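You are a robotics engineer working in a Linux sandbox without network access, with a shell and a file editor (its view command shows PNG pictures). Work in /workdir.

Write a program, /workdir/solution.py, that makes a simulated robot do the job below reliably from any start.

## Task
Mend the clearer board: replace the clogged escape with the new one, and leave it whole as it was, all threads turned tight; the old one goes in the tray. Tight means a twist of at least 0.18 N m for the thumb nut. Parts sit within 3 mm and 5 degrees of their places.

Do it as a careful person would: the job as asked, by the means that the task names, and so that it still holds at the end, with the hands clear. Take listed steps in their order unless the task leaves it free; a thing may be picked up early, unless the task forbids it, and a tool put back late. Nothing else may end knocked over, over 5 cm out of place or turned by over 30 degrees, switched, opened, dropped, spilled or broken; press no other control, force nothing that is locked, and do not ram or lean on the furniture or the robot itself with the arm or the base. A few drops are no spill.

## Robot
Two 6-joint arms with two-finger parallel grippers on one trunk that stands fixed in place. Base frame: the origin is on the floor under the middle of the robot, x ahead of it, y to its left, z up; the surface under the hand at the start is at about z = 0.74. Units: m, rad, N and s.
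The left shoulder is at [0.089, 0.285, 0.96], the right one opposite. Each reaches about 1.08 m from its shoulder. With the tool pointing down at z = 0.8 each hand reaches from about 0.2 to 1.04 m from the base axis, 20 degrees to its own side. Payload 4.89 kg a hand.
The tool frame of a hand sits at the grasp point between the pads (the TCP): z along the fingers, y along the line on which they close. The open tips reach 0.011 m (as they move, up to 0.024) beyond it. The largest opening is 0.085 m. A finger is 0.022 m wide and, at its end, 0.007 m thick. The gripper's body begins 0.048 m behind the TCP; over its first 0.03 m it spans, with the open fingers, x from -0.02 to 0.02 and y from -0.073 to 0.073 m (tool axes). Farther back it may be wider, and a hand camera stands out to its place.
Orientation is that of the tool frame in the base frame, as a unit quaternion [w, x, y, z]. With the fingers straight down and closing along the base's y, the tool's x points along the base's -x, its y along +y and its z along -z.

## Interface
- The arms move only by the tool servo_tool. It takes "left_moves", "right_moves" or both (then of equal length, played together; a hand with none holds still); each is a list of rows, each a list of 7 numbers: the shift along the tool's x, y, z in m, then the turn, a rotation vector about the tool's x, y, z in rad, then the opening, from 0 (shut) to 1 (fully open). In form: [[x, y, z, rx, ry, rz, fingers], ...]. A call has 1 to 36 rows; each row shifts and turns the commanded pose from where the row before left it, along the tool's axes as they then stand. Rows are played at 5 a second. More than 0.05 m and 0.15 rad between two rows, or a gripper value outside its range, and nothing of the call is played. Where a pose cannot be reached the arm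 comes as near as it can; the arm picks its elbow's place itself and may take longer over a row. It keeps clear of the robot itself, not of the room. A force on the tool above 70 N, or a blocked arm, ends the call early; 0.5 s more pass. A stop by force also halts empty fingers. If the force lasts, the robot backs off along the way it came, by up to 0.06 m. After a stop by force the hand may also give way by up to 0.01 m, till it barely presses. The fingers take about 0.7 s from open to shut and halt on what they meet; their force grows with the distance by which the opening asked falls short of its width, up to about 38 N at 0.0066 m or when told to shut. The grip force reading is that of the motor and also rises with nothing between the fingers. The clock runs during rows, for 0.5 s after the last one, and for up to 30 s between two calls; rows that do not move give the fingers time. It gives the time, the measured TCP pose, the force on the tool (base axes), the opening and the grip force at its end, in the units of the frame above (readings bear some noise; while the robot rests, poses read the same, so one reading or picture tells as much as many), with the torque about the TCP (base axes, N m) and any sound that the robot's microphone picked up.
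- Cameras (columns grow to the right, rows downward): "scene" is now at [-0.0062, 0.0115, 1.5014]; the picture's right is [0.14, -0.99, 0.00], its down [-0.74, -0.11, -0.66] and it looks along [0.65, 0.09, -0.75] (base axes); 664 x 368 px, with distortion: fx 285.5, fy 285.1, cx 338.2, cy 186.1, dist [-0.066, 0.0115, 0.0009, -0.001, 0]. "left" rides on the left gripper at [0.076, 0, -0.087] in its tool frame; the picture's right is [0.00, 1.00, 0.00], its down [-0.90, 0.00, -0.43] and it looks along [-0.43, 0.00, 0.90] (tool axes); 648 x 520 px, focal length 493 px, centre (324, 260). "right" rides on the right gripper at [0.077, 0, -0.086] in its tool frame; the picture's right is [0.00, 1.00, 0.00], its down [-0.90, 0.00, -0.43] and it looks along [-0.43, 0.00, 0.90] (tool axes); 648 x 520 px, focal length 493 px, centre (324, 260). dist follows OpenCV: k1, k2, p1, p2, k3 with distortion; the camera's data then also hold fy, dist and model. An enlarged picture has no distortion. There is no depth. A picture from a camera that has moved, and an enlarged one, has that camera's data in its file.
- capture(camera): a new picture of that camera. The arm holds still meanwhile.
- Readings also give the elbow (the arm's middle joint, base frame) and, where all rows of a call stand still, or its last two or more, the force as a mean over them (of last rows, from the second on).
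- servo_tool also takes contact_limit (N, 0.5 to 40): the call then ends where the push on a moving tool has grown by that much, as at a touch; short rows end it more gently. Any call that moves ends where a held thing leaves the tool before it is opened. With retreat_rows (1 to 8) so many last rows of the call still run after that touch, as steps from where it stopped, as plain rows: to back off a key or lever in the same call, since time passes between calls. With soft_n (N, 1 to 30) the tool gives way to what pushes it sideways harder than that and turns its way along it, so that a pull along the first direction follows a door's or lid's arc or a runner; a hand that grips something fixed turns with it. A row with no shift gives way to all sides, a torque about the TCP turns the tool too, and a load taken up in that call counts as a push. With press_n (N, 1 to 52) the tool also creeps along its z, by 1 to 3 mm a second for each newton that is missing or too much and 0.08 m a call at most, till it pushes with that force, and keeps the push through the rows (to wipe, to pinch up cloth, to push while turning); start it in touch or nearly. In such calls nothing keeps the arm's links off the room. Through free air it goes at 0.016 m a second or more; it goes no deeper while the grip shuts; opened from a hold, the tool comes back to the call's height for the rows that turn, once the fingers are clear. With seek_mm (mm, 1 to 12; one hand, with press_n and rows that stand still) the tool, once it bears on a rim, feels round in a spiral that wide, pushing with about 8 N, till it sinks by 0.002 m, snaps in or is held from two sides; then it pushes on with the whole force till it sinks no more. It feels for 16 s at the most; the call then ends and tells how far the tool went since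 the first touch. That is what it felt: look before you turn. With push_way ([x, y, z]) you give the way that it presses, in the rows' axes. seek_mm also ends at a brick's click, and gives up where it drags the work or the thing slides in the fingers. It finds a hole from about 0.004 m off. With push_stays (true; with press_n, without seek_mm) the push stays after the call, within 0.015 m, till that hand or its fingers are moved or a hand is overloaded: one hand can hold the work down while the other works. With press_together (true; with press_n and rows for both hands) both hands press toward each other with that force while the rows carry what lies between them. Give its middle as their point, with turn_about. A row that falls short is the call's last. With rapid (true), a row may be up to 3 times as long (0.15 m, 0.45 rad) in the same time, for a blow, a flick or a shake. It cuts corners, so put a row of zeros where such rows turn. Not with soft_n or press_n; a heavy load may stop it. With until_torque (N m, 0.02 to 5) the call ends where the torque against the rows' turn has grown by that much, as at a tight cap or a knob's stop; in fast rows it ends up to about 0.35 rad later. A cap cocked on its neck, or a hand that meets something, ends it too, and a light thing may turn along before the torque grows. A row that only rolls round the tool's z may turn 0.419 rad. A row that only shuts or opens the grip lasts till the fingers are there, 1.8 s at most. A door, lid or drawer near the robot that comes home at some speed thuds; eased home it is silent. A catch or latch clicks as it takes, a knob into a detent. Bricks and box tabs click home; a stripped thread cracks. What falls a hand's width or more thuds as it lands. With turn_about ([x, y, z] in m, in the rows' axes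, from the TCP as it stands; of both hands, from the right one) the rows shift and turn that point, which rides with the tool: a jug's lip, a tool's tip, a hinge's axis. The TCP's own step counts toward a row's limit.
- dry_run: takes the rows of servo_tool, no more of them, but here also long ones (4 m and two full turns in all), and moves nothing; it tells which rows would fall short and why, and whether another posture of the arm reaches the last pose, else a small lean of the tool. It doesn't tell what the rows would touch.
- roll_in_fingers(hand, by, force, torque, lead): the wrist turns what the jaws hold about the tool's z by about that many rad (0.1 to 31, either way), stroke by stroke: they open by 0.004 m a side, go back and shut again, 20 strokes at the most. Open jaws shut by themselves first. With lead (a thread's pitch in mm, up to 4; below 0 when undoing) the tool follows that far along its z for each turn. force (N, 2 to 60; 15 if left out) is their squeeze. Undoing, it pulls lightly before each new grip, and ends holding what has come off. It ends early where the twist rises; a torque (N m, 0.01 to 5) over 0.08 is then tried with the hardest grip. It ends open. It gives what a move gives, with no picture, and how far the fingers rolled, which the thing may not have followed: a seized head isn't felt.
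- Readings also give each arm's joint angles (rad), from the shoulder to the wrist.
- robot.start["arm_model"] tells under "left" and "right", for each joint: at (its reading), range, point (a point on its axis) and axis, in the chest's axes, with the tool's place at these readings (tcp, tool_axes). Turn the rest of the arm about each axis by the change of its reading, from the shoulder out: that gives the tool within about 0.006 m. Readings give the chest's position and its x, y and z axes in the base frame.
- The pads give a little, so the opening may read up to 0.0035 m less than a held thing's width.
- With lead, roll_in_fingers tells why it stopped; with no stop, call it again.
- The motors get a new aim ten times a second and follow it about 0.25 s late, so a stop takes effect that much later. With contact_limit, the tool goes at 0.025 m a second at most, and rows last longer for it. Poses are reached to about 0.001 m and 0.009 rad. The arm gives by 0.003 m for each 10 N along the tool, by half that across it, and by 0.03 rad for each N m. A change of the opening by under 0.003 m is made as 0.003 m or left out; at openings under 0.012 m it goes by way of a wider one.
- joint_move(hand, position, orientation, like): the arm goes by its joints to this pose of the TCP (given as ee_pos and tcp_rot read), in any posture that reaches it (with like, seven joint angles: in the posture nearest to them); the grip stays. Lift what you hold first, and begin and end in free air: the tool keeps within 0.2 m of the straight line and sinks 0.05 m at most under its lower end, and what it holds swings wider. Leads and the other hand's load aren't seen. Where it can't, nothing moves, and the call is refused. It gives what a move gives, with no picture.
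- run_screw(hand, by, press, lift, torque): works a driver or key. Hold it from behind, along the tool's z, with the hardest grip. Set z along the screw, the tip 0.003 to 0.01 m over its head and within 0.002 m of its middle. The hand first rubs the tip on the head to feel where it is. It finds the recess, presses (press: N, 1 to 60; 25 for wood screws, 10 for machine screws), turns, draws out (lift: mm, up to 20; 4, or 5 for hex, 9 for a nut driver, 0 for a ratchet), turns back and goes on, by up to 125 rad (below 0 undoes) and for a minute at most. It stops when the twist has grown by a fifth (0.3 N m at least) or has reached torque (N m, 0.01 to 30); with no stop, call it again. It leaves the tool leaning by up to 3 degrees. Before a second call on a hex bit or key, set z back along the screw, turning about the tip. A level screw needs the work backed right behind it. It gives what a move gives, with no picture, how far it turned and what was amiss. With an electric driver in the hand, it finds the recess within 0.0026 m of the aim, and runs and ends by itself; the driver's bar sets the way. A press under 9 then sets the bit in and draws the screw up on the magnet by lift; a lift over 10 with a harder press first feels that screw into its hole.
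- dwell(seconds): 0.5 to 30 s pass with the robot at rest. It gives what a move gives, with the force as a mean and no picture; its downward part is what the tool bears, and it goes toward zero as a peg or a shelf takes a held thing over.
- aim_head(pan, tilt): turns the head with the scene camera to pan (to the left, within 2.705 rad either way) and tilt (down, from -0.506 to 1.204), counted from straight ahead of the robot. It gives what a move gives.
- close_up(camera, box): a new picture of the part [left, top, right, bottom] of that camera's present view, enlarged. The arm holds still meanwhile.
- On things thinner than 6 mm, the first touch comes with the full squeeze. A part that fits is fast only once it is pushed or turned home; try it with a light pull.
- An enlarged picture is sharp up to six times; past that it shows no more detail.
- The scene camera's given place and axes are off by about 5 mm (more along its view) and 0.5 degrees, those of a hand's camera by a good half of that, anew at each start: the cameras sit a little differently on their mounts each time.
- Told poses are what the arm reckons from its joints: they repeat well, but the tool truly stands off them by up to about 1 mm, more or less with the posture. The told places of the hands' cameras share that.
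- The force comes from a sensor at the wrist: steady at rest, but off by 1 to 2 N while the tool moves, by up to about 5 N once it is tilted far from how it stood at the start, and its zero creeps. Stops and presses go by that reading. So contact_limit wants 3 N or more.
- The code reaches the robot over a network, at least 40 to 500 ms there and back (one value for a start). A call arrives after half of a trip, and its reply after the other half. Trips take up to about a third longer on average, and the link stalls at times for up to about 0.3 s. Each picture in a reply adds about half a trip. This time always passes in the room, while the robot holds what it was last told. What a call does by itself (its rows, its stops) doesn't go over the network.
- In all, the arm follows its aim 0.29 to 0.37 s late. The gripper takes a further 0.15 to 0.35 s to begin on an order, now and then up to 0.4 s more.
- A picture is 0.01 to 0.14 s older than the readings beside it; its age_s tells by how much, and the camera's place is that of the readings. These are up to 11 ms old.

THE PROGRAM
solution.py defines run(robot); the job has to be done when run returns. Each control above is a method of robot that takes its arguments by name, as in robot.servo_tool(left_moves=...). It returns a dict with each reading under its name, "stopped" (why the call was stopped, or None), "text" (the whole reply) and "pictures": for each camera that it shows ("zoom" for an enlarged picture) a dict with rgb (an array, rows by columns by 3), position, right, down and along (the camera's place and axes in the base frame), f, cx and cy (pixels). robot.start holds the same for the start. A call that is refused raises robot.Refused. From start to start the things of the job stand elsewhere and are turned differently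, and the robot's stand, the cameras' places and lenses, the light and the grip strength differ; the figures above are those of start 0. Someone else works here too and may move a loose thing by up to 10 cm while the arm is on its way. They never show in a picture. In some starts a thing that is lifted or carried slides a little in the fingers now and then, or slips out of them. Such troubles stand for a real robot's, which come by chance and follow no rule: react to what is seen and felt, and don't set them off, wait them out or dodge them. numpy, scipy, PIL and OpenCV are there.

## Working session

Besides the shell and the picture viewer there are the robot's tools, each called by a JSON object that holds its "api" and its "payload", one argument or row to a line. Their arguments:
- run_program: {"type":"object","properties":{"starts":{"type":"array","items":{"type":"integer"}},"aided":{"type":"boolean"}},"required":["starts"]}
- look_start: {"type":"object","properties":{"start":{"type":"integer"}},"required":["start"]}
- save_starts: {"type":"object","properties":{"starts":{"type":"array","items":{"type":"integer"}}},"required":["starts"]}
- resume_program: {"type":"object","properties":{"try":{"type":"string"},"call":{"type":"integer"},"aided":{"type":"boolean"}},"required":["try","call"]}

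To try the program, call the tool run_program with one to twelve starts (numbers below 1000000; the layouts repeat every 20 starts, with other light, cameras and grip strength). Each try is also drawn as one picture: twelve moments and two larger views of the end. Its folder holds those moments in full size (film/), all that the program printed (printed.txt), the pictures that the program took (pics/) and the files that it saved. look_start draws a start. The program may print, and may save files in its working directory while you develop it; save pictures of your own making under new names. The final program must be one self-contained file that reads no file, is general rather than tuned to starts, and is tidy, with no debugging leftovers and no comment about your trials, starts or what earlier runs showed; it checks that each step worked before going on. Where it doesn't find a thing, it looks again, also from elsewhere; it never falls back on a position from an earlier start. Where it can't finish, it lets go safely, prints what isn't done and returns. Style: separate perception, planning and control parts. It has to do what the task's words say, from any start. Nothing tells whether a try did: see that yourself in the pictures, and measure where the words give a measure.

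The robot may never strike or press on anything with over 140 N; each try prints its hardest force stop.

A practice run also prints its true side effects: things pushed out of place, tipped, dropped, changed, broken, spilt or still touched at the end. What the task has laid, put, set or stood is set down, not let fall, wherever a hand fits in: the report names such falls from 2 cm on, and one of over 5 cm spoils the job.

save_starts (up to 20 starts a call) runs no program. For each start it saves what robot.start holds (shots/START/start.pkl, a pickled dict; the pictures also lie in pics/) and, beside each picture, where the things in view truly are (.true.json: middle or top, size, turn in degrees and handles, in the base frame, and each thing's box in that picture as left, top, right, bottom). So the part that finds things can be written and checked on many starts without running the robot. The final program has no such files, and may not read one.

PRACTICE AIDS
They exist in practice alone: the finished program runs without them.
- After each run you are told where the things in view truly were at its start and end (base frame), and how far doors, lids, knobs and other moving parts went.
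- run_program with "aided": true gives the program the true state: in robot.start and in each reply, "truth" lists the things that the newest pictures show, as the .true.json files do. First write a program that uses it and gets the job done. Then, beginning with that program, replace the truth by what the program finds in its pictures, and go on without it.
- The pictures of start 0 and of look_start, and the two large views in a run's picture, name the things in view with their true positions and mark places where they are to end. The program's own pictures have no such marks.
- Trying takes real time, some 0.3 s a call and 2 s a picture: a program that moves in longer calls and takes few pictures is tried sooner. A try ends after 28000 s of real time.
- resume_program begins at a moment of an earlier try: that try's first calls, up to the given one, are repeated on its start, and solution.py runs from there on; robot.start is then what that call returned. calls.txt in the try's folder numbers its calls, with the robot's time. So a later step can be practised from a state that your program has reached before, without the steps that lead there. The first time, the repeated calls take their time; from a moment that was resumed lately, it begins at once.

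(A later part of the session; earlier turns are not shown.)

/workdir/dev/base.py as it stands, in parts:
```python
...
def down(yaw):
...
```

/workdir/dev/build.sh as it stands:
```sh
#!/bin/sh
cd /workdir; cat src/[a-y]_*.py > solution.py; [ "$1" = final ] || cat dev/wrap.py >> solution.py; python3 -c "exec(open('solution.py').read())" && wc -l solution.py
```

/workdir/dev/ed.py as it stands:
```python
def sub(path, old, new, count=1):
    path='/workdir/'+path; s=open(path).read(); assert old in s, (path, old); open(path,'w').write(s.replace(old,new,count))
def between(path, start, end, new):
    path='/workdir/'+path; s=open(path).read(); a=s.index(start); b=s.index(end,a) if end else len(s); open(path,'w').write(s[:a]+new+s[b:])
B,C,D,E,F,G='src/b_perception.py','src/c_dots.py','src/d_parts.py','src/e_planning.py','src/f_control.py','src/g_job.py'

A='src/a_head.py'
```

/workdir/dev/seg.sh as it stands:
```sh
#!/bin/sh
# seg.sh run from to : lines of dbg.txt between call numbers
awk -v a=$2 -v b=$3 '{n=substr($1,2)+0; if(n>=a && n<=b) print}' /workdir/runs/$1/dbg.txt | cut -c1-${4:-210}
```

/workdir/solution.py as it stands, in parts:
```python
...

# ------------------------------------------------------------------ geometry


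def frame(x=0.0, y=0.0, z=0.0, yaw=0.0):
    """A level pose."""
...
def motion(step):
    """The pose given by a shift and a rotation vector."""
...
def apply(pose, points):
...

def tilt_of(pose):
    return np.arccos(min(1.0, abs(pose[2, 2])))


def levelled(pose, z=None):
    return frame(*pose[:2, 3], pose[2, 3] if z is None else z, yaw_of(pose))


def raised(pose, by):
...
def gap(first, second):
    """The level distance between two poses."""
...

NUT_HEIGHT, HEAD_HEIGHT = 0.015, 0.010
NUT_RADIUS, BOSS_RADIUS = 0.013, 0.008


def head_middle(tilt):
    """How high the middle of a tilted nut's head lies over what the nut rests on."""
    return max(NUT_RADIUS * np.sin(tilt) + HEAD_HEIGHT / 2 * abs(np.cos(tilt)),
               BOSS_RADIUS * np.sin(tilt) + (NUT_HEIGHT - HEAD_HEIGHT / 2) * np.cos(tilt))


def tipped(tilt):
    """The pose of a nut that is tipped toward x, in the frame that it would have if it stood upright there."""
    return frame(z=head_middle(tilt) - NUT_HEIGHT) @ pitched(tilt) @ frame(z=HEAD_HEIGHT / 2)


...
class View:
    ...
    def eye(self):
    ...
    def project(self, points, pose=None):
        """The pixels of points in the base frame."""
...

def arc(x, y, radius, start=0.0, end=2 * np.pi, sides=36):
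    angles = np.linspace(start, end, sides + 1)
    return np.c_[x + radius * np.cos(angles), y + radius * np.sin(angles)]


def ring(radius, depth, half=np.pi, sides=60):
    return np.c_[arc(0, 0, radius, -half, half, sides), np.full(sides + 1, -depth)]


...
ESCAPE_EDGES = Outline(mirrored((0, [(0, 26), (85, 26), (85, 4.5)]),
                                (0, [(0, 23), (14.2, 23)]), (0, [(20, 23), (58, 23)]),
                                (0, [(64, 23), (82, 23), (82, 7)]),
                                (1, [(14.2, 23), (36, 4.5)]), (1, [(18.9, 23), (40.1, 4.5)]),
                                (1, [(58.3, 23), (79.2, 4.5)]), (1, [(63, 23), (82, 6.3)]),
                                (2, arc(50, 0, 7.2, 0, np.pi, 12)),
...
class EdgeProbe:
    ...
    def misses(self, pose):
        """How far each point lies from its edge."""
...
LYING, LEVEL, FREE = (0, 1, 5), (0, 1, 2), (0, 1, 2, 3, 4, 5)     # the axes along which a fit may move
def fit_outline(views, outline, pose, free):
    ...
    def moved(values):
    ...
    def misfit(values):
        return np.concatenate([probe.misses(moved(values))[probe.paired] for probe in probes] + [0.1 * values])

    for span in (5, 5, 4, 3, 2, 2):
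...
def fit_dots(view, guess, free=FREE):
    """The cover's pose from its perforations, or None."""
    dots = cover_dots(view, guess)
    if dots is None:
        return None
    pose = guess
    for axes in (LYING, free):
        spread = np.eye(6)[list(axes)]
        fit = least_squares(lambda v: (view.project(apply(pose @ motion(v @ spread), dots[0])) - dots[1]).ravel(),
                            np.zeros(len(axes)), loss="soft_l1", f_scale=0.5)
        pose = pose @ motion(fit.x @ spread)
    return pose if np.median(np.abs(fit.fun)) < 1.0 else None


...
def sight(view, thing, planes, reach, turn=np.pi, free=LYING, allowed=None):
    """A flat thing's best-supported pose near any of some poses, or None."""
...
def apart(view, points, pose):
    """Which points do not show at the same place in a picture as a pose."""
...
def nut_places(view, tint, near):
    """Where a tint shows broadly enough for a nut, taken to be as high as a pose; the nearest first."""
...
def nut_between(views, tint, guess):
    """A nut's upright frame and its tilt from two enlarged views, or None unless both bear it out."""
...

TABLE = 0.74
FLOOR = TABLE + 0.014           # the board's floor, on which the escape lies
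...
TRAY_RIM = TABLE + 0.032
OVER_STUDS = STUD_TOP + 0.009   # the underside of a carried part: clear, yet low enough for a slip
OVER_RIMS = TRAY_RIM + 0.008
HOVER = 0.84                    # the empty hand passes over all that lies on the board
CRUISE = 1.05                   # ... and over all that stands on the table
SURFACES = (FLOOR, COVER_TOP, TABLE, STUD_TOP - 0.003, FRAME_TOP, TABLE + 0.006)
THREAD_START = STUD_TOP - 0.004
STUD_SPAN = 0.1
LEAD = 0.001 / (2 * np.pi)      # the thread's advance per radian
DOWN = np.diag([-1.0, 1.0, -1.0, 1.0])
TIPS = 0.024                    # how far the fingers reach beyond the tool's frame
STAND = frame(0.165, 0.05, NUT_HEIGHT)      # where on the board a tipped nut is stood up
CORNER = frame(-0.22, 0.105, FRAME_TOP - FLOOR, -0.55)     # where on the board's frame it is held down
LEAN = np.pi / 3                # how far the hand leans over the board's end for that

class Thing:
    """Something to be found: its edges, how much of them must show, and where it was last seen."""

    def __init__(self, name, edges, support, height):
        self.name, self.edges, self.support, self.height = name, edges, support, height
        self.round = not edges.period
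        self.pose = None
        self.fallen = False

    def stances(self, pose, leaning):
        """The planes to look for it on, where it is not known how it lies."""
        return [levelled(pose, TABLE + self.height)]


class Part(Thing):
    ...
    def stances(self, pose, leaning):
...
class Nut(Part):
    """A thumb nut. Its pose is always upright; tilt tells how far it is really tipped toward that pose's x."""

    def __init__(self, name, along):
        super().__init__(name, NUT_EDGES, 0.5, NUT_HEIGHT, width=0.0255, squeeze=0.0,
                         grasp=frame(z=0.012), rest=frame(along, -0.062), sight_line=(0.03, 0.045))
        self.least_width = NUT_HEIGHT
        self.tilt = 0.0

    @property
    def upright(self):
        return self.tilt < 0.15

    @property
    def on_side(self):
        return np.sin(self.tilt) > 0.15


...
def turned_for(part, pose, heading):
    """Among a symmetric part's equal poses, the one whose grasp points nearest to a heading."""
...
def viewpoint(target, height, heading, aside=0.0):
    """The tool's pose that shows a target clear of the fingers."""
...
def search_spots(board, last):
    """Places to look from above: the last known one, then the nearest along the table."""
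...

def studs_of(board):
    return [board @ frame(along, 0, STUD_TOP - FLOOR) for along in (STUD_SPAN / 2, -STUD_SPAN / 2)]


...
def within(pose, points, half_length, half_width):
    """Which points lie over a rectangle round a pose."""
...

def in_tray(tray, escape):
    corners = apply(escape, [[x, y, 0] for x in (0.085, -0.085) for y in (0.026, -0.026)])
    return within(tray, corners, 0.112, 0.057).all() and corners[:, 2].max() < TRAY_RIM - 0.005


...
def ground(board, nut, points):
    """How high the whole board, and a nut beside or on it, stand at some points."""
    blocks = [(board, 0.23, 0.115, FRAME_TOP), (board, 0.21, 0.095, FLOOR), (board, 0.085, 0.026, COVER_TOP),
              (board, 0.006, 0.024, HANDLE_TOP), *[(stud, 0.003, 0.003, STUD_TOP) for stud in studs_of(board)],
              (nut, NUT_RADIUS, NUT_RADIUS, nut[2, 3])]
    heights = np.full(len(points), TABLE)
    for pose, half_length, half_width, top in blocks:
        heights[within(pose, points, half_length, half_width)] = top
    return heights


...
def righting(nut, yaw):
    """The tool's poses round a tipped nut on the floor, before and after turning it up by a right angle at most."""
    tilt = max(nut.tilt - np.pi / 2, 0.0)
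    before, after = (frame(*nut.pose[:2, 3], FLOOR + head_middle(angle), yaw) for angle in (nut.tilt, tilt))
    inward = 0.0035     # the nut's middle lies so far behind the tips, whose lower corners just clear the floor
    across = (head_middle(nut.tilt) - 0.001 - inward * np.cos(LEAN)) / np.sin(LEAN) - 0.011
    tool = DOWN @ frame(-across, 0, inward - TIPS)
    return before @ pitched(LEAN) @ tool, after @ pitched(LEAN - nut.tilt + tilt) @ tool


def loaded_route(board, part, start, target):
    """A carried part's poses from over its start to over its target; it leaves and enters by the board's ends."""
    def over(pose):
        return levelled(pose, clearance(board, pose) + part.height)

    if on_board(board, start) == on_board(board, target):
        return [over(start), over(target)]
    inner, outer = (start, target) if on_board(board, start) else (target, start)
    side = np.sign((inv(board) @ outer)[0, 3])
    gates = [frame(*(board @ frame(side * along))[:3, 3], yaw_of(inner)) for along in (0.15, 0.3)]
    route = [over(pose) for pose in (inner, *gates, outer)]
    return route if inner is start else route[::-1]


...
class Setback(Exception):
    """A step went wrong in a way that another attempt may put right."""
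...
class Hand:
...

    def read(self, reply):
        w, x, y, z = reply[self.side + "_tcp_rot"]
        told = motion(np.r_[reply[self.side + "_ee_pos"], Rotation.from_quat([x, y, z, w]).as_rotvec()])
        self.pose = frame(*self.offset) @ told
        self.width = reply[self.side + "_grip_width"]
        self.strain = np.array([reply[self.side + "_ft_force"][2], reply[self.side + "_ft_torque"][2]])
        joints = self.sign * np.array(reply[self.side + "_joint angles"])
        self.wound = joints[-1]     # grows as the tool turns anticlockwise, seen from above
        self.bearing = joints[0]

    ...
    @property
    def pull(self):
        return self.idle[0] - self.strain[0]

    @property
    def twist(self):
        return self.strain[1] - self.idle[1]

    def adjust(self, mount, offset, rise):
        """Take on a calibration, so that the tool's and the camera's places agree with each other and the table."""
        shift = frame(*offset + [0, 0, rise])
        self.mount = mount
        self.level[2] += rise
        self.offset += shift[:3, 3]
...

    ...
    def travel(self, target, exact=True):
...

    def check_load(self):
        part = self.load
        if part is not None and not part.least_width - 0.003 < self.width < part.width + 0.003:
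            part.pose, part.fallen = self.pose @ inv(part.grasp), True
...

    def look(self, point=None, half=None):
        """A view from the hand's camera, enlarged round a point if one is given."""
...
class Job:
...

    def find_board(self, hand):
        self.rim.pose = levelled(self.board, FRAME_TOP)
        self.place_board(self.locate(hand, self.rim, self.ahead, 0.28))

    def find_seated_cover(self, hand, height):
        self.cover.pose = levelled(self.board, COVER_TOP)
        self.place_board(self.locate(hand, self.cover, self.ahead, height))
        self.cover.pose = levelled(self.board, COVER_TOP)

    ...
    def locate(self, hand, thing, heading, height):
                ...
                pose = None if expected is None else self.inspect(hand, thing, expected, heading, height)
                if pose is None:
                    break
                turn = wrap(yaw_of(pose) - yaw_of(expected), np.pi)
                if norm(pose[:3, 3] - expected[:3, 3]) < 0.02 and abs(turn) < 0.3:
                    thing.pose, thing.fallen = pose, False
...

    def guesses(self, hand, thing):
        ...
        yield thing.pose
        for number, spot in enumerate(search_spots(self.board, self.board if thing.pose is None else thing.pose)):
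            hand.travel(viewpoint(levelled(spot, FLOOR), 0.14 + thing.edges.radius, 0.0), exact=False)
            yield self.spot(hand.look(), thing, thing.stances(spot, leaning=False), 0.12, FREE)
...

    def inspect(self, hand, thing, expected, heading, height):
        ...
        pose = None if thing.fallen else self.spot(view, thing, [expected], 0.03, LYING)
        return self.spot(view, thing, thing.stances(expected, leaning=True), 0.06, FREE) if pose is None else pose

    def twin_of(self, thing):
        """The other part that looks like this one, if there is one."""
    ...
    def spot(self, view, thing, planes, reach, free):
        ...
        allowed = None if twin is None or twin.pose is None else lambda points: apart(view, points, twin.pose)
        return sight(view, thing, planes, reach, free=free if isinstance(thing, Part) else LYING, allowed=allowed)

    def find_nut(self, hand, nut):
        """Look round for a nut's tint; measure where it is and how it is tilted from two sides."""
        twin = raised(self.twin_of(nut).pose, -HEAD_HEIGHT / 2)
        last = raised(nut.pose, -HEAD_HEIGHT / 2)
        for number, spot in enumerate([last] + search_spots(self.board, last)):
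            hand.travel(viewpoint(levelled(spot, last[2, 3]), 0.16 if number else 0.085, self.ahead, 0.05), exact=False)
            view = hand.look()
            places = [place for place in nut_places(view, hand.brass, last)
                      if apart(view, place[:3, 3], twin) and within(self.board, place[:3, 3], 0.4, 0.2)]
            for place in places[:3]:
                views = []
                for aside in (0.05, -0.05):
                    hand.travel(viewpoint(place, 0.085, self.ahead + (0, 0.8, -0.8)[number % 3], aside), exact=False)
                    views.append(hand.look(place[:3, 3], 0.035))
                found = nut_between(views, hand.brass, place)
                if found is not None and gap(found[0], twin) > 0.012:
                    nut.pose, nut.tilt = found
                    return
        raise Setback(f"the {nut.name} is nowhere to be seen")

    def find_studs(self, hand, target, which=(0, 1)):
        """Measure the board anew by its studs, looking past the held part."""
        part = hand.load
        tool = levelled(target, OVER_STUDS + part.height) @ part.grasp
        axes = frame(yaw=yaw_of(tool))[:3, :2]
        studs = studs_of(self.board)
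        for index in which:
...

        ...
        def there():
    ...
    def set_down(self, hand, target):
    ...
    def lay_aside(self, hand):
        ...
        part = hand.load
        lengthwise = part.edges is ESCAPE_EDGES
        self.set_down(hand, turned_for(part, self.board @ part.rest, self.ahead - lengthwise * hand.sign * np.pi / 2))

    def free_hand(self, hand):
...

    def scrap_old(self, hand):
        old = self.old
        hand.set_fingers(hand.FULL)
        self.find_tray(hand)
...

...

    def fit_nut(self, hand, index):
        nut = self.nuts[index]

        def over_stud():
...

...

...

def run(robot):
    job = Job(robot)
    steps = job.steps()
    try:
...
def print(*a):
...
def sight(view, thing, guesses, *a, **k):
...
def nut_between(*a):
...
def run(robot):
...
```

```bash
cd /workdir; dev/seg.sh 024_start13 436 515 170 | grep -v sight | head -90
```

```text
[436]    l t946 1 rows  [657.1 182.1 801.3] j7 2.854 F [0.9, -1.1, 0.0] Tz 0.03 w 0.0252 40.3  
[437]    l t949 20 rows {'until_torque': 0.1} [656.9 182.3 800.8] j7 -0.813 F [4.0, -1.6, 0.0] Tz -0.09 w 0.0252 41.2 stopped in row 15 (left hand): the torque grew by th
[438]    l t950 1 rows  [656.4 182.4 801.1] j7 -0.808 F [1.0, -0.4, -0.1] Tz 0.02 w 0.0374 0.0  
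[439]    l t953 9 rows  [656.2 183.3 799.9] j7 2.854 F [1.2, -0.6, -0.5] Tz 0.04 w 0.0374 0.1  
[440]    l t955 1 rows  [656.4 182.8 800.4] j7 2.854 F [0.3, 0.2, 1.5] Tz 0.04 w 0.0252 41.2  
[441]    l t956 1 rows  [656.4 182.8 800.3] j7 2.806 F [2.7, -0.4, 0.4] Tz 0.18 w 0.0252 40.8  
[442]    l t957 1 rows  [656.4 182.8 800.3] j7 2.745 F [3.0, -0.5, 2.1] Tz 0.27 w 0.0252 41.1  
[443]    l t958 1 rows  [656.3 182.9 800.3] j7 2.686 F [2.8, -0.4, 1.2] Tz 0.29 w 0.0252 40.3  
[444]    l t959 1 rows  [656.2 183.  800.3] j7 2.621 F [3.0, -0.3, 1.9] Tz 0.39 w 0.0252 40.7  
[445]    l t960 1 rows  [656.  183.1 800.2] j7 2.567 F [3.3, 0.1, 0.9] Tz 0.43 w 0.0252 40.7  
[446]    l t962 1 rows  [656.6 182.7 799.7] j7 2.553 F [1.0, -0.1, -0.4] Tz 0.03 w 0.0374 0.0  
[447]    l t964 5 rows  [656.4 182.8 829.4] j7 2.553 F [0.8, -0.4, -0.4] Tz 0.01 w 0.0374 0.1  
[447] >>> tightening the right nut
[448]    r t969 22 rows  [ 501.7 -599.8 1040.8] j7 -0.675 F [0.8, 1.5, 0.5] Tz -0.02 w 0.0 33.0  
[449]    l t971 1 rows  [656.8 182.6 829. ] j7 2.553 F [1.3, -0.5, -0.5] Tz 0.02 w 0.0403 0.0  
[450]    l t976 22 rows  [675.  132.8 853.1] j7 0.271 F [1.1, -0.3, -0.7] Tz 0.03 w 0.0403 0.1  
[451]    TRUE [('new esc', 0.659, 0.133, 0.762, -88.0, 0), ('perfora', 0.659, 0.132, 0.778, -88.0, 0), ('thumb n', 0.656, 0.183, 0.78, 126.0, 0), ('thumb n', 0.722, 0.074
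[452]    l t979 7 rows  [735.8 124.5 850. ] j7 0.262 F [1.1, -0.6, -0.4] Tz 0.03 w 0.0403 0.0  
[454]    l t982 6 rows  [735.8 124.5 850.1] j7 0.262 F [1.4, -0.6, -0.3] Tz 0.04 w 0.0403 0.1  
[456]    l t985 8 rows  [738.8  23.7 850.1] j7 0.387 F [1.2, -0.4, -0.4] Tz 0.03 w 0.0403 0.0  
[457] between ('(722.8 72.4 768.9 | 167.0 tilt 0.0)', 'TILT 1')
[458]    l t987 1 rows  [738.8  23.6 850.2] j7 0.387 F [1.6, -0.4, -0.4] Tz 0.03 w 0.0333 0.1  
[459]    l t989 3 rows  [723.2  73.6 813.2] j7 0.332 F [1.1, -0.6, -0.1] Tz 0.04 w 0.0333 0.0  
[460]    l t992 9 rows {'contact_limit': 4.0} [722.7  73.9 782.1] j7 0.332 F [0.9, -0.6, -0.2] Tz 0.04 w 0.0333 0.0  
[461]    l t993 1 rows  [722.6  73.8 782.2] j7 0.333 F [0.8, -0.9, -0.1] Tz 0.03 w 0.0259 40.9  
[462]    l t996 9 rows {'contact_limit': 5.0} [722.7  73.9 818.7] j7 0.333 F [1.2, -0.4, -1.3] Tz 0.02 w 0.0259 40.4  
[463]    l t997 2 rows  [722.7  73.9 818.6] j7 0.333 F [1.3, -0.6, -1.2] Tz 0.02 w 0.0259 40.9  
[464]    l t1002 18 rows  [660.3  81.7 818.8] j7 2.712 F [1.3, -0.7, -1.2] Tz 0.01 w 0.0259 40.8  
[465]    l t1004 4 rows  [608.   69.5 819.2] j7 2.749 F [1.0, -0.9, -1.2] Tz 0.03 w 0.0259 41.1  
[466]    TRUE [('thumb n', 0.608, 0.069, 0.799, 73.0, 0)]
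[466]   find STUD_EDGES (661.0 80.7 782.0 | 92.0 tilt 0.0) [1.0, 1.0, 1.0, 0.5] (659.8 80.9 782.0 | 92.0 tilt 0.0)
[466] find_studs (658.1 130.9 754.0 | 92.0 tilt 0.0)
[467]   find BORE_EDGES (608.3 68.1 805.9 | -133.1 tilt 0.1) [1.0, 1.0, 1.0, 1.0] (607.7 67.9 805.9 | -133.0 tilt 0.1)
[467] check_grasp ('right nut', array([ -0.28,   0.55,   0.04,   0.17,  -0.07, -90.02]))
[468]    l t1006 3 rows  [659.9  82.1 819.2] j7 2.662 F [0.8, -0.7, -1.0] Tz 0.04 w 0.0252 40.6  
[469]    l t1009 13 rows {'contact_limit': 4.0} [659.7  82.2 806.1] j7 2.662 F [1.0, -0.8, -0.2] Tz 0.03 w 0.0252 40.5 stopped in row 11 (left hand): TOUCH 
[469] lower ('right nut', -4.2)
[470]    l t1014 19 rows {'press_n': 4} [659.8  82.1 805.3] j7 -2.854 F [-2.4, -1.5, 2.8] Tz 0.05 w 0.0252 40.5  
[471]    l t1016 3 rows  [660.5  82.4 805.1] j7 -2.859 F [-0.5, -1.6, -2.6] Tz 0.02 w 0.0252 41.0  
[472]    l t1017 3 rows  [660.5  82.5 805.2] j7 -2.857 F [0.8, -1.1, -6.0] Tz 0.05 w 0.0252 41.2  
[473]    l t1019 3 rows  [660.9  82.2 805.1] j7 -2.857 F [3.5, 1.3, 0.7] Tz 0.07 w 0.0252 40.5  
[474]    l t1020 1 rows  [660.6  82.3 803.8] j7 -2.857 F [1.3, -0.3, 0.3] Tz 0.05 w 0.0374 0.1  
[475]    l t1024 14 rows  [660.6  82.  805.6] j7 2.855 F [0.9, -0.4, -0.7] Tz 0.02 w 0.0374 0.2  
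[476]    l t1026 1 rows  [660.6  82.  805.5] j7 2.855 F [1.4, -0.1, -0.4] Tz 0.03 w 0.0255 40.7  
[477]    r t1031 22 rows  [561.4 -90.8 800.5] j7 -0.702 F [0.1, 1.3, 0.2] Tz 0.02 w 0.0 33.6  
[478]    r t1034 12 rows {'contact_limit': 4.0} [561.5 -91.8 786.9] j7 -0.703 F [0.5, 1.4, 0.7] Tz -0.01 w 0.0 33.0 stopped in row 10 (right hand): TOUCH 
[479]    r t1037 8 rows {'press_n': 20.0, 'push_stays': True} [561.5 -91.8 786.8] j7 -0.702 F [-4.8, -1.0, 19.8] Tz -0.02 w 0.0 30.9  
[480]    l t1043 20 rows {'until_torque': 0.1} [660.4  82.1 804.4] j7 -2.847 F [2.6, -0.4, -0.6] Tz 0.04 w 0.0252 40.8  
[481]    l t1045 1 rows  [660.2  82.  806. ] j7 -2.847 F [1.0, -0.4, -0.7] Tz 0.02 w 0.0374 0.0  
[482]    l t1049 14 rows  [660.1  82.1 804.4] j7 2.854 F [1.2, -0.6, -0.6] Tz 0.04 w 0.0374 0.2  
[483]    l t1050 1 rows  [659.8  82.3 804.5] j7 2.854 F [2.2, 1.6, -0.5] Tz 0.05 w 0.0255 40.8  
[484]    l t1055 20 rows {'until_torque': 0.1} [660.2  82.1 803.8] j7 -2.857 F [2.7, 0.0, -0.4] Tz 0.06 w 0.0255 41.6  
[485]    l t1057 1 rows  [660.2  82.2 804.4] j7 -2.857 F [0.9, -0.5, -0.5] Tz 0.03 w 0.0377 0.1  
[486]    l t1061 14 rows  [659.9  82.3 802.7] j7 2.857 F [0.9, -0.3, -0.3] Tz 0.04 w 0.0377 0.0  
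[487]    l t1062 1 rows  [659.8  82.7 803.3] j7 2.859 F [2.2, 0.8, 0.3] Tz 0.05 w 0.0255 40.1  
[488]    l t1068 20 rows {'until_torque': 0.1} [659.4  82.1 802.3] j7 -2.861 F [-1.8, -1.2, -0.2] Tz 0.06 w 0.0255 40.9  
[489]    l t1069 1 rows  [660.1  82.6 802.9] j7 -2.855 F [1.1, -0.8, -0.5] Tz 0.03 w 0.0377 0.1  
[490]    l t1073 14 rows  [660.2  81.8 803. ] j7 2.848 F [0.8, -0.6, -0.6] Tz 0.03 w 0.0377 0.1  
[491]    l t1075 1 rows  [660.5  82.1 803. ] j7 2.847 F [2.0, -0.2, 1.2] Tz 0.03 w 0.0259 41.0  
[492]    l t1081 19 rows {'until_torque': 0.1} [660.3  82.1 802.2] j7 -2.85 F [3.0, -1.8, -0.1] Tz 0.06 w 0.0259 40.6  
[493]    l t1082 1 rows  [660.   82.1 802.5] j7 -2.85 F [1.0, -0.8, 0.0] Tz 0.04 w 0.0377 0.0  
[494]    l t1086 14 rows  [659.8  81.8 801.6] j7 2.855 F [1.0, -0.9, -0.3] Tz 0.03 w 0.0377 0.1  
[495]    l t1088 1 rows  [660.3  82.  802. ] j7 2.855 F [2.8, 0.0, 1.9] Tz 0.02 w 0.0259 40.8  
[496]    l t1095 20 rows {'until_torque': 0.1} [660.4  82.1 800.8] j7 -2.854 F [2.6, -0.7, -0.3] Tz 0.07 w 0.0259 41.3  
[497]    l t1097 1 rows  [660.   82.1 801.1] j7 -2.852 F [0.9, -0.7, -0.5] Tz 0.04 w 0.0377 0.1  
[498]    l t1100 14 rows  [659.9  82.2 800.8] j7 2.854 F [1.2, -1.1, -0.4] Tz 0.04 w 0.0377 0.0  
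[499]    l t1102 1 rows  [659.8  82.4 801.4] j7 2.852 F [1.4, 0.3, -0.2] Tz 0.04 w 0.0259 40.6  
[500]    l t1106 20 rows {'until_torque': 0.1} [660.2  82.2 800.8] j7 -0.803 F [1.5, -1.2, -0.4] Tz -0.02 w 0.0255 40.7 stopped in row 14 (left hand): the torque grew by 
[501]    l t1107 1 rows  [659.9  82.1 801.1] j7 -0.798 F [1.2, -0.7, -0.6] Tz 0.03 w 0.0374 0.0  
[502]    l t1110 9 rows  [660.   81.4 800. ] j7 2.854 F [1.0, -0.4, -0.5] Tz 0.03 w 0.0374 0.0  
[503]    l t1111 1 rows  [660.4  82.2 800.3] j7 2.85 F [2.3, 0.1, -0.4] Tz -0.01 w 0.0252 40.9  
[504]    l t1112 1 rows  [660.3  82.2 800.3] j7 2.8 F [2.4, 0.1, 1.0] Tz 0.14 w 0.0252 40.1  
[505]    l t1114 1 rows  [660.1  82.3 800.3] j7 2.74 F [2.7, -0.6, 1.4] Tz 0.18 w 0.0252 40.3  
[506]    l t1115 1 rows  [660.3  82.2 800.3] j7 2.681 F [1.4, 2.3, 2.4] Tz 0.25 w 0.0252 40.6  
[507]    l t1116 1 rows  [660.1  82.3 800.2] j7 2.623 F [2.0, 0.0, 1.2] Tz 0.29 w 0.0252 41.4  
[508]    l t1117 1 rows  [660.3  82.2 800.2] j7 2.564 F [2.1, -0.3, 1.4] Tz 0.35 w 0.0252 40.3  
[509]    l t1118 1 rows  [660.2  82.3 800.2] j7 2.505 F [1.4, 1.6, -0.3] Tz 0.43 w 0.0252 40.8  
[510]    l t1120 1 rows  [660.4  81.3 800.3] j7 2.496 F [0.7, -0.8, -0.4] Tz 0.04 w 0.0374 0.1  
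[511]    l t1122 5 rows  [660.3  81.8 830.4] j7 2.494 F [1.3, -0.5, -0.4] Tz 0.02 w 0.0374 0.0  
[512]    l t1128 25 rows  [ 499.5  602.1 1051. ] j7 -0.677 F [1.1, -0.9, -0.3] Tz 0.03 w 0.0374 0.1  
[513]    r t1133 22 rows  [ 503.  -598.2 1042.4] j7 -0.67 F [0.3, 1.5, -0.2] Tz 0.01 w 0.0 33.2  
```

```bash
cd /workdir; dev/build.sh final; python3 -m pyflakes solution.py 2>&1 | head; python3 - <<'EOF'
import ast,re,collections
src=open('/workdir/solution.py').read(); t=ast.parse(src)
names=collections.Counter(re.findall(r'[A-Za-z_]\w*',src))
defs=set()
for n in ast.walk(t):
    if isinstance(n,(ast.FunctionDef,ast.ClassDef)): defs.add(n.name)
    if isinstance(n,ast.Name) and isinstance(n.ctx,ast.Store): defs.add(n.id)
    if isinstance(n,ast.Attribute) and isinstance(n.ctx,ast.Store): defs.add(n.attr)
print('once:',[d for d in defs if names[d]==1])
# attributes stored but never loaded
ld={n.attr for n in ast.walk(t) if isinstance(n,ast.Attribute) and isinstance(n.ctx,ast.Load)}
print('attr never read:',{n.attr for n in ast.walk(t) if isinstance(n,ast.Attribute) and isinstance(n.ctx,ast.Store)}-ld)
for f in ast.walk(t):
    if isinstance(f,ast.FunctionDef):
        used={n.id for n in ast.walk(f) if isinstance(n,ast.Name) and isinstance(n.ctx,ast.Load)}
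        un=[a.arg for a in f.args.args if a.arg not in used and a.arg!='self']
        st={n.id for n in ast.walk(f) if isinstance(n,ast.Name) and isinstance(n.ctx,ast.Store)}-used-{'_'}
        if un or st: print(f.name,un,st)
print('no doc:',[f.name for f in ast.walk(t) if isinstance(f,ast.FunctionDef) and not ast.get_docstring(f) and f.name!='__init__'])
for i,l in enumerate(src.split('\n'),1):
    if len(l)>110: print(i,len(l),l.strip()[:60])
EOF
```

```text
1482 solution.py
python3.13: No module named pyflakes
once: ['run']
attr never read: set()
seen_from ['eye'] set()
stances ['leaning'] set()
no doc: ['apply', 'wrap', 'yaw_of', 'tilt_of', 'levelled', 'raised', 'sample', 'gradients', 'arc', 'ring', 'best_first', 'make_escape', 'make_cover', 'studs_of', 'on_board', 'in_tray', 'run', 'eye', 'shows', 'seen_from', 'moved', 'misfit', 'unpack', 'misfit', 'stances', 'upright', 'on_side', 'tips', 'over', 'read', 'pull', 'twist', 'travel', 'go_home', 'rise', 'set_fingers', 'close_on', 'let_go', 'check_load', 'helper_of', 'beside_board', 'find_board', 'find_seated_cover', 'grasp', 'release', 'set_down', 'take_off_nut', 'take_off_cover', 'scrap_old', 'find_tray', 'fit_nut', 'there', 'seat', 'over_stud']
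84 111 """The pose of a nut that is tipped toward x, in the frame t
341 111 return np.concatenate([probe.misses(moved(values))[probe.pai
435 114 fit = least_squares(lambda v: (view.project(apply(pose @ mot
615 111 """A thumb nut. Its pose is always upright; tilt tells how f
715 111 (board, 0.006, 0.024, HANDLE_TOP), *[(stud, 0.003, 0.003, ST
742 116 """The tool's poses round a tipped nut on the floor, before 
745 112 inward = 0.0035     # the nut's middle lies so far behind th
752 114 """A carried part's poses from over its start to over its ta
858 116 """Take on a calibration, so that the tool's and the camera'
1119 114 for number, spot in enumerate(search_spots(self.board, self.
1133 114 return self.spot(view, thing, thing.stances(expected, leanin
1143 114 return sight(view, thing, planes, reach, free=free if isinst
1150 120 hand.travel(viewpoint(levelled(spot, last[2, 3]), 0.16 if nu
1157 117 hand.travel(viewpoint(place, 0.085, self.ahead + (0, 0.8, -0
1300 118 self.set_down(hand, turned_for(part, self.board @ part.rest,
```

```bash
cd /workdir; cp -r src src_v3; cat > /tmp/e2.py <<'EOF'
exec(open('/workdir/dev/ed.py').read())
# dimensions in one place
sub(A, '''# ------------------------------------------------------------------ geometry
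''', '''# ---------------------------------------------------------------- dimensions

TABLE = 0.74
FLOOR = TABLE + 0.014           # the board's floor, on which the escape lies
FRAME_TOP = FLOOR + 0.010
COVER_TOP = FLOOR + 0.018
STUD_TOP = FLOOR + 0.028
HANDLE_TOP = FLOOR + 0.033
THREAD_START = STUD_TOP - 0.004
TRAY_FLOOR = TABLE + 0.004
TRAY_RIM = TABLE + 0.032
STUD_SPAN = 0.1
LEAD = 0.001 / (2 * np.pi)      # the thread's advance per radian
NUT_HEIGHT, HEAD_HEIGHT = 0.015, 0.010
NUT_RADIUS, BOSS_RADIUS = 0.013, 0.008
TIPS = 0.024                    # how far the fingers reach beyond the tool's frame

# ------------------------------------------------------------------ geometry
''')
sub(A, '''NUT_HEIGHT, HEAD_HEIGHT = 0.015, 0.010
NUT_RADIUS, BOSS_RADIUS = 0.013, 0.008


def head_middle''', 'def head_middle')
sub(A, '"""The pose of a nut that is tipped toward x, in the frame that it would have if it stood upright there."""',
       '"""The pose of a nut that is tipped toward x, in the frame that it would have there if upright."""')
sub(A, 'def tilt_of(pose):\n', 'def tilt_of(pose):\n    """How far z is from plumb, be it up or down."""\n')
sub(A, 'def levelled(pose, z=None):\n', 'def levelled(pose, z=None):\n    """A pose without its tilt, at another height if one is given."""\n')
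between(E, 'TABLE = 0.74', 'class Thing', '''OVER_STUDS = STUD_TOP + 0.009   # the underside of a carried part: clear, yet low enough for a slip
OVER_RIMS = TRAY_RIM + 0.008
HOVER = 0.84                    # the empty hand passes over all that lies on the board
CRUISE = 1.05                   # ... and over all that stands on the table
SURFACES = (FLOOR, COVER_TOP, TABLE, STUD_TOP - 0.003, FRAME_TOP, TABLE + 0.006)    # what a part may lie on
DOWN = np.diag([-1.0, 1.0, -1.0, 1.0])                      # the tool with its fingers straight down
CORNER = frame(-0.22, 0.105, FRAME_TOP - FLOOR, -0.55)      # where on its frame the board is held down
STAND = frame(0.165, 0.05, NUT_HEIGHT)                      # where on the board a tipped nut is stood up
LEAN = np.pi / 3                                            # how far the hand leans for that


''')
sub(B, '''        return np.concatenate([probe.misses(moved(values))[probe.paired] for probe in probes] + [0.1 * values])
''', '''        misses = [probe.misses(moved(values))[probe.paired] for probe in probes]
        return np.concatenate([*misses, 0.1 * values])
''')
sub(B, 'def arc(x, y, radius, start=0.0, end=2 * np.pi, sides=36):\n', 'def arc(x, y, radius, start=0.0, end=2 * np.pi, sides=36):\n    """Points along a circle in the top face."""\n')
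sub(B, 'def ring(radius, depth, half=np.pi, sides=60):\n', 'def ring(radius, depth, half=np.pi, sides=60):\n    """Points along a circle about the middle, at a depth under the top face."""\n')
between(C, '''    pose = guess
    for axes in (LYING, free):''', '    return pose if np.median', '''    (points, pixels), pose = dots, guess

    def misfit(values):
        return (view.project(apply(pose @ motion(values @ spread), points)) - pixels).ravel()

    for axes in (LYING, free):
        spread = np.eye(6)[list(axes)]
        fit = least_squares(misfit, np.zeros(len(axes)), loss="soft_l1", f_scale=0.5)
        pose = pose @ motion(fit.x @ spread)
''')
sub(E, '''"""A thumb nut. Its pose is always upright; tilt tells how far it is really tipped toward that pose's x."""''',
       '''"""A thumb nut. Its pose is always upright; tilt tells how far it is really tipped toward x."""''')
between(E, '    blocks = [(board, 0.23', '    heights = np.full', '''    blocks = [(board, 0.23, 0.115, FRAME_TOP), (board, 0.21, 0.095, FLOOR),
              (board, 0.085, 0.026, COVER_TOP), (board, 0.006, 0.024, HANDLE_TOP),
              *[(stud, 0.003, 0.003, STUD_TOP) for stud in studs_of(board)],
              (nut, NUT_RADIUS, NUT_RADIUS, nut[2, 3])]
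''')
sub(E, '''"""The tool's poses round a tipped nut on the floor, before and after turning it up by a right angle at most."""''',
       '''"""The tool's poses round a tipped nut, before and after turning it up by a right angle at most."""''')
sub(E, '''    inward = 0.0035     # the nut's middle lies so far behind the tips, whose lower corners just clear the floor
''', '''    inward = 0.0035     # how far behind the tips the nut's middle lies; their corners just clear the floor
''')
sub(E, '''"""A carried part's poses from over its start to over its target; it leaves and enters by the board's ends."""''',
       '''"""A carried part's poses from over its start to over its target, by way of the board's ends."""''')
sub(E, 'def studs_of(board):\n', 'def studs_of(board):\n    """The tips of the left and the right stud."""\n')
sub(E, 'def in_tray(tray, escape):\n', 'def in_tray(tray, escape):\n    """Whether an escape lies within the tray\'s walls and under its rim."""\n')
sub(F, '''"""Take on a calibration, so that the tool's and the camera's places agree with each other and the table."""''',
       '''"""Take on a calibration that makes the tool's and the camera's places agree with the table."""''')
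sub(F, '    def read(self, reply):\n', '    def read(self, reply):\n        """Take on the readings of a reply."""\n')
sub(F, '    def pull(self):\n', '    def pull(self):\n        """How hard the hand pulls upward at what it holds."""\n')
sub(F, '    def twist(self):\n', '    def twist(self):\n        """How hard the hand turns what it holds, clockwise from above."""\n')
sub(F, '    def check_load(self):\n', '    def check_load(self):\n        """Make sure by the opening that the part is still held."""\n')
between(G, '        for number, spot in enumerate(search_spots(self.board, self.board if', '            hand.travel(viewpoint(levelled(spot, FLOOR)', '''        last = self.board if thing.pose is None else thing.pose
        for number, spot in enumerate(search_spots(self.board, last)):
''')
sub(G, '''        return self.spot(view, thing, thing.stances(expected, leaning=True), 0.06, FREE) if pose is None else pose
''', '''        if pose is None:
            pose = self.spot(view, thing, thing.stances(expected, leaning=True), 0.06, FREE)
        return pose
''')
sub(G, '''        return sight(view, thing, planes, reach, free=free if isinstance(thing, Part) else LYING, allowed=allowed)
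''', '''        free = free if isinstance(thing, Part) else LYING
        return sight(view, thing, planes, reach, free=free, allowed=allowed)
''')
between(G, '    def find_nut(self, hand, nut):', '    def find_studs', '''    def find_nut(self, hand, nut):
        """Look round for a nut's tint, and measure where it is and how it is tilted."""
        twin = raised(self.twin_of(nut).pose, -HEAD_HEIGHT / 2)
        last = raised(nut.pose, -HEAD_HEIGHT / 2)
        for number, spot in enumerate([last] + search_spots(self.board, last)):
            height = 0.16 if number else 0.085
            hand.travel(viewpoint(levelled(spot, last[2, 3]), height, self.ahead, 0.05), exact=False)
            view = hand.look()
            places = [place for place in nut_places(view, hand.brass, last)
                      if apart(view, place[:3, 3], twin) and within(self.board, place[:3, 3], 0.4, 0.2)]
            for place in places[:3]:
                found = self.inspect_nut(hand, place, self.ahead + (0, 0.8, -0.8)[number % 3])
                if found is not None and gap(found[0], twin) > 0.012:
                    nut.pose, nut.tilt = found
                    return
        raise Setback(f"the {nut.name} is nowhere to be seen")

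    def inspect_nut(self, hand, place, heading):
        """Look for a nut at a place from two sides."""
        views = []
        for aside in (0.05, -0.05):
            hand.travel(viewpoint(place, 0.085, heading, aside), exact=False)
            views.append(hand.look(place[:3, 3], 0.035))
        return nut_between(views, hand.brass, place)

''')
sub(G, '''        lengthwise = part.edges is ESCAPE_EDGES
        self.set_down(hand, turned_for(part, self.board @ part.rest, self.ahead - lengthwise * hand.sign * np.pi / 2))
''', '''        heading = self.ahead - (hand.sign * np.pi / 2 if part.edges is ESCAPE_EDGES else 0)
        self.set_down(hand, turned_for(part, self.board @ part.rest, heading))
''')
sub(G, '    def find_board(self, hand):\n', '    def find_board(self, hand):\n        """Measure the board anew by its frame."""\n')
sub(G, '    def find_seated_cover(self, hand, height):\n', '    def find_seated_cover(self, hand, height):\n        """Measure the board anew by the cover that sits on its studs."""\n')
sub(G, '    def scrap_old(self, hand):\n', '    def scrap_old(self, hand):\n        """Set the clogged escape down in the tray, and see that it lies there."""\n')
sub(G, '    def fit_nut(self, hand, index):\n', '    def fit_nut(self, hand, index):\n        """Start a nut on its stud and turn it tight."""\n')
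sub(G, 'def run(robot):\n', 'def run(robot):\n    """Do the job; where that fails, tell what is left undone."""\n')
EOF
python3 /tmp/e2.py; dev/build.sh final; awk 'length>110' solution.py; sed -n 1,40p solution.py; grep -n -B3 -A3 '^# -----' solution.py | head -80; tail -c 300 solution.py | cat -A | tail -5
```

```text
1512 solution.py
"""Mend the clearer board: swap its clogged escape for the new one.

The left hand undoes both thumb nuts and lays them and the cover on the board's
floor, the right hand sets the clogged escape down in the tray, and the left
hand then fits the new escape, the cover and the nuts and turns the nuts tight.
Whenever a nut is hard to turn, the right hand holds the board down.

Poses are 4 x 4 matrices in the base frame. A part's own frame lies in the
middle of its top face, with x along its length and z up. Units: m, rad, N.
"""
import cv2
import numpy as np
from numpy.linalg import inv, norm
from scipy.optimize import least_squares
from scipy.spatial import cKDTree
from scipy.spatial.transform import Rotation

# ---------------------------------------------------------------- dimensions

TABLE = 0.74
FLOOR = TABLE + 0.014           # the board's floor, on which the escape lies
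FRAME_TOP = FLOOR + 0.010
COVER_TOP = FLOOR + 0.018
STUD_TOP = FLOOR + 0.028
HANDLE_TOP = FLOOR + 0.033
THREAD_START = STUD_TOP - 0.004
TRAY_FLOOR = TABLE + 0.004
TRAY_RIM = TABLE + 0.032
STUD_SPAN = 0.1
LEAD = 0.001 / (2 * np.pi)      # the thread's advance per radian
NUT_HEIGHT, HEAD_HEIGHT = 0.015, 0.010
NUT_RADIUS, BOSS_RADIUS = 0.013, 0.008
TIPS = 0.024                    # how far the fingers reach beyond the tool's frame

# ------------------------------------------------------------------ geometry


def frame(x=0.0, y=0.0, z=0.0, yaw=0.0):
    """A level pose."""
    return motion([x, y, z, 0.0, 0.0, yaw])
15-from scipy.spatial import cKDTree
16-from scipy.spatial.transform import Rotation
17-
18:# ---------------------------------------------------------------- dimensions
19-
20-TABLE = 0.74
21-FLOOR = TABLE + 0.014           # the board's floor, on which the escape lies
--
32-NUT_RADIUS, BOSS_RADIUS = 0.013, 0.008
33-TIPS = 0.024                    # how far the fingers reach beyond the tool's frame
34-
35:# ------------------------------------------------------------------ geometry
36-
37-
38-def frame(x=0.0, y=0.0, z=0.0, yaw=0.0):
--
106-    return frame(*pose[:3, 3], np.arctan2(pose[1, 2], pose[0, 2])) @ pitched(tilt) @ inv(tipped(tilt)), tilt
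107-
108-
109:# ---------------------------------------------------------------- perception
110-
111-
112-class View:
--
576-    return None if best is None else untipped(best)
577-
578-
579:# ------------------------------------------------------------------ planning
580-
581-OVER_STUDS = STUD_TOP + 0.009   # the underside of a carried part: clear, yet low enough for a slip
582-OVER_RIMS = TRAY_RIM + 0.008
--
774-    return route if inner is start else route[::-1]
775-
776-
777:# ------------------------------------------------------------------- control
778-
779-
780-class Setback(Exception):
--
1006-        return View({**picture, "position": picture["position"] + self.level}, self.mount)
1007-
1008-
1009:# ------------------------------------------------------------------- the job
1010-
1011-ATTEMPTS = 8
1012-TIGHT = 0.3         # N m; a margin over the 0.18 asked for
            job.persist(*steps[0][1:])$
            steps.pop(0)$
    except (Unfinished, Setback, robot.Refused) as trouble:$
        print(f"Stopped, as {trouble}. Not done: {', '.join(step[0] for step in steps)}.")$
    job.withdraw()$
```

```bash
cd /workdir; cat > /tmp/e3.py <<'EOF'
exec(open('/workdir/dev/ed.py').read())
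sub(E, "# the underside of a carried part: clear, yet low enough for a slip", "# the underside of a carried part: just clear, so that it cannot fall far")
EOF
python3 /tmp/e3.py; dev/build.sh final; awk 'length>110' solution.py; grep -n 'open(\|truth\|pickle\|/workdir' solution.py; cp solution.py final_v3.py
```

```text
1512 solution.py
```

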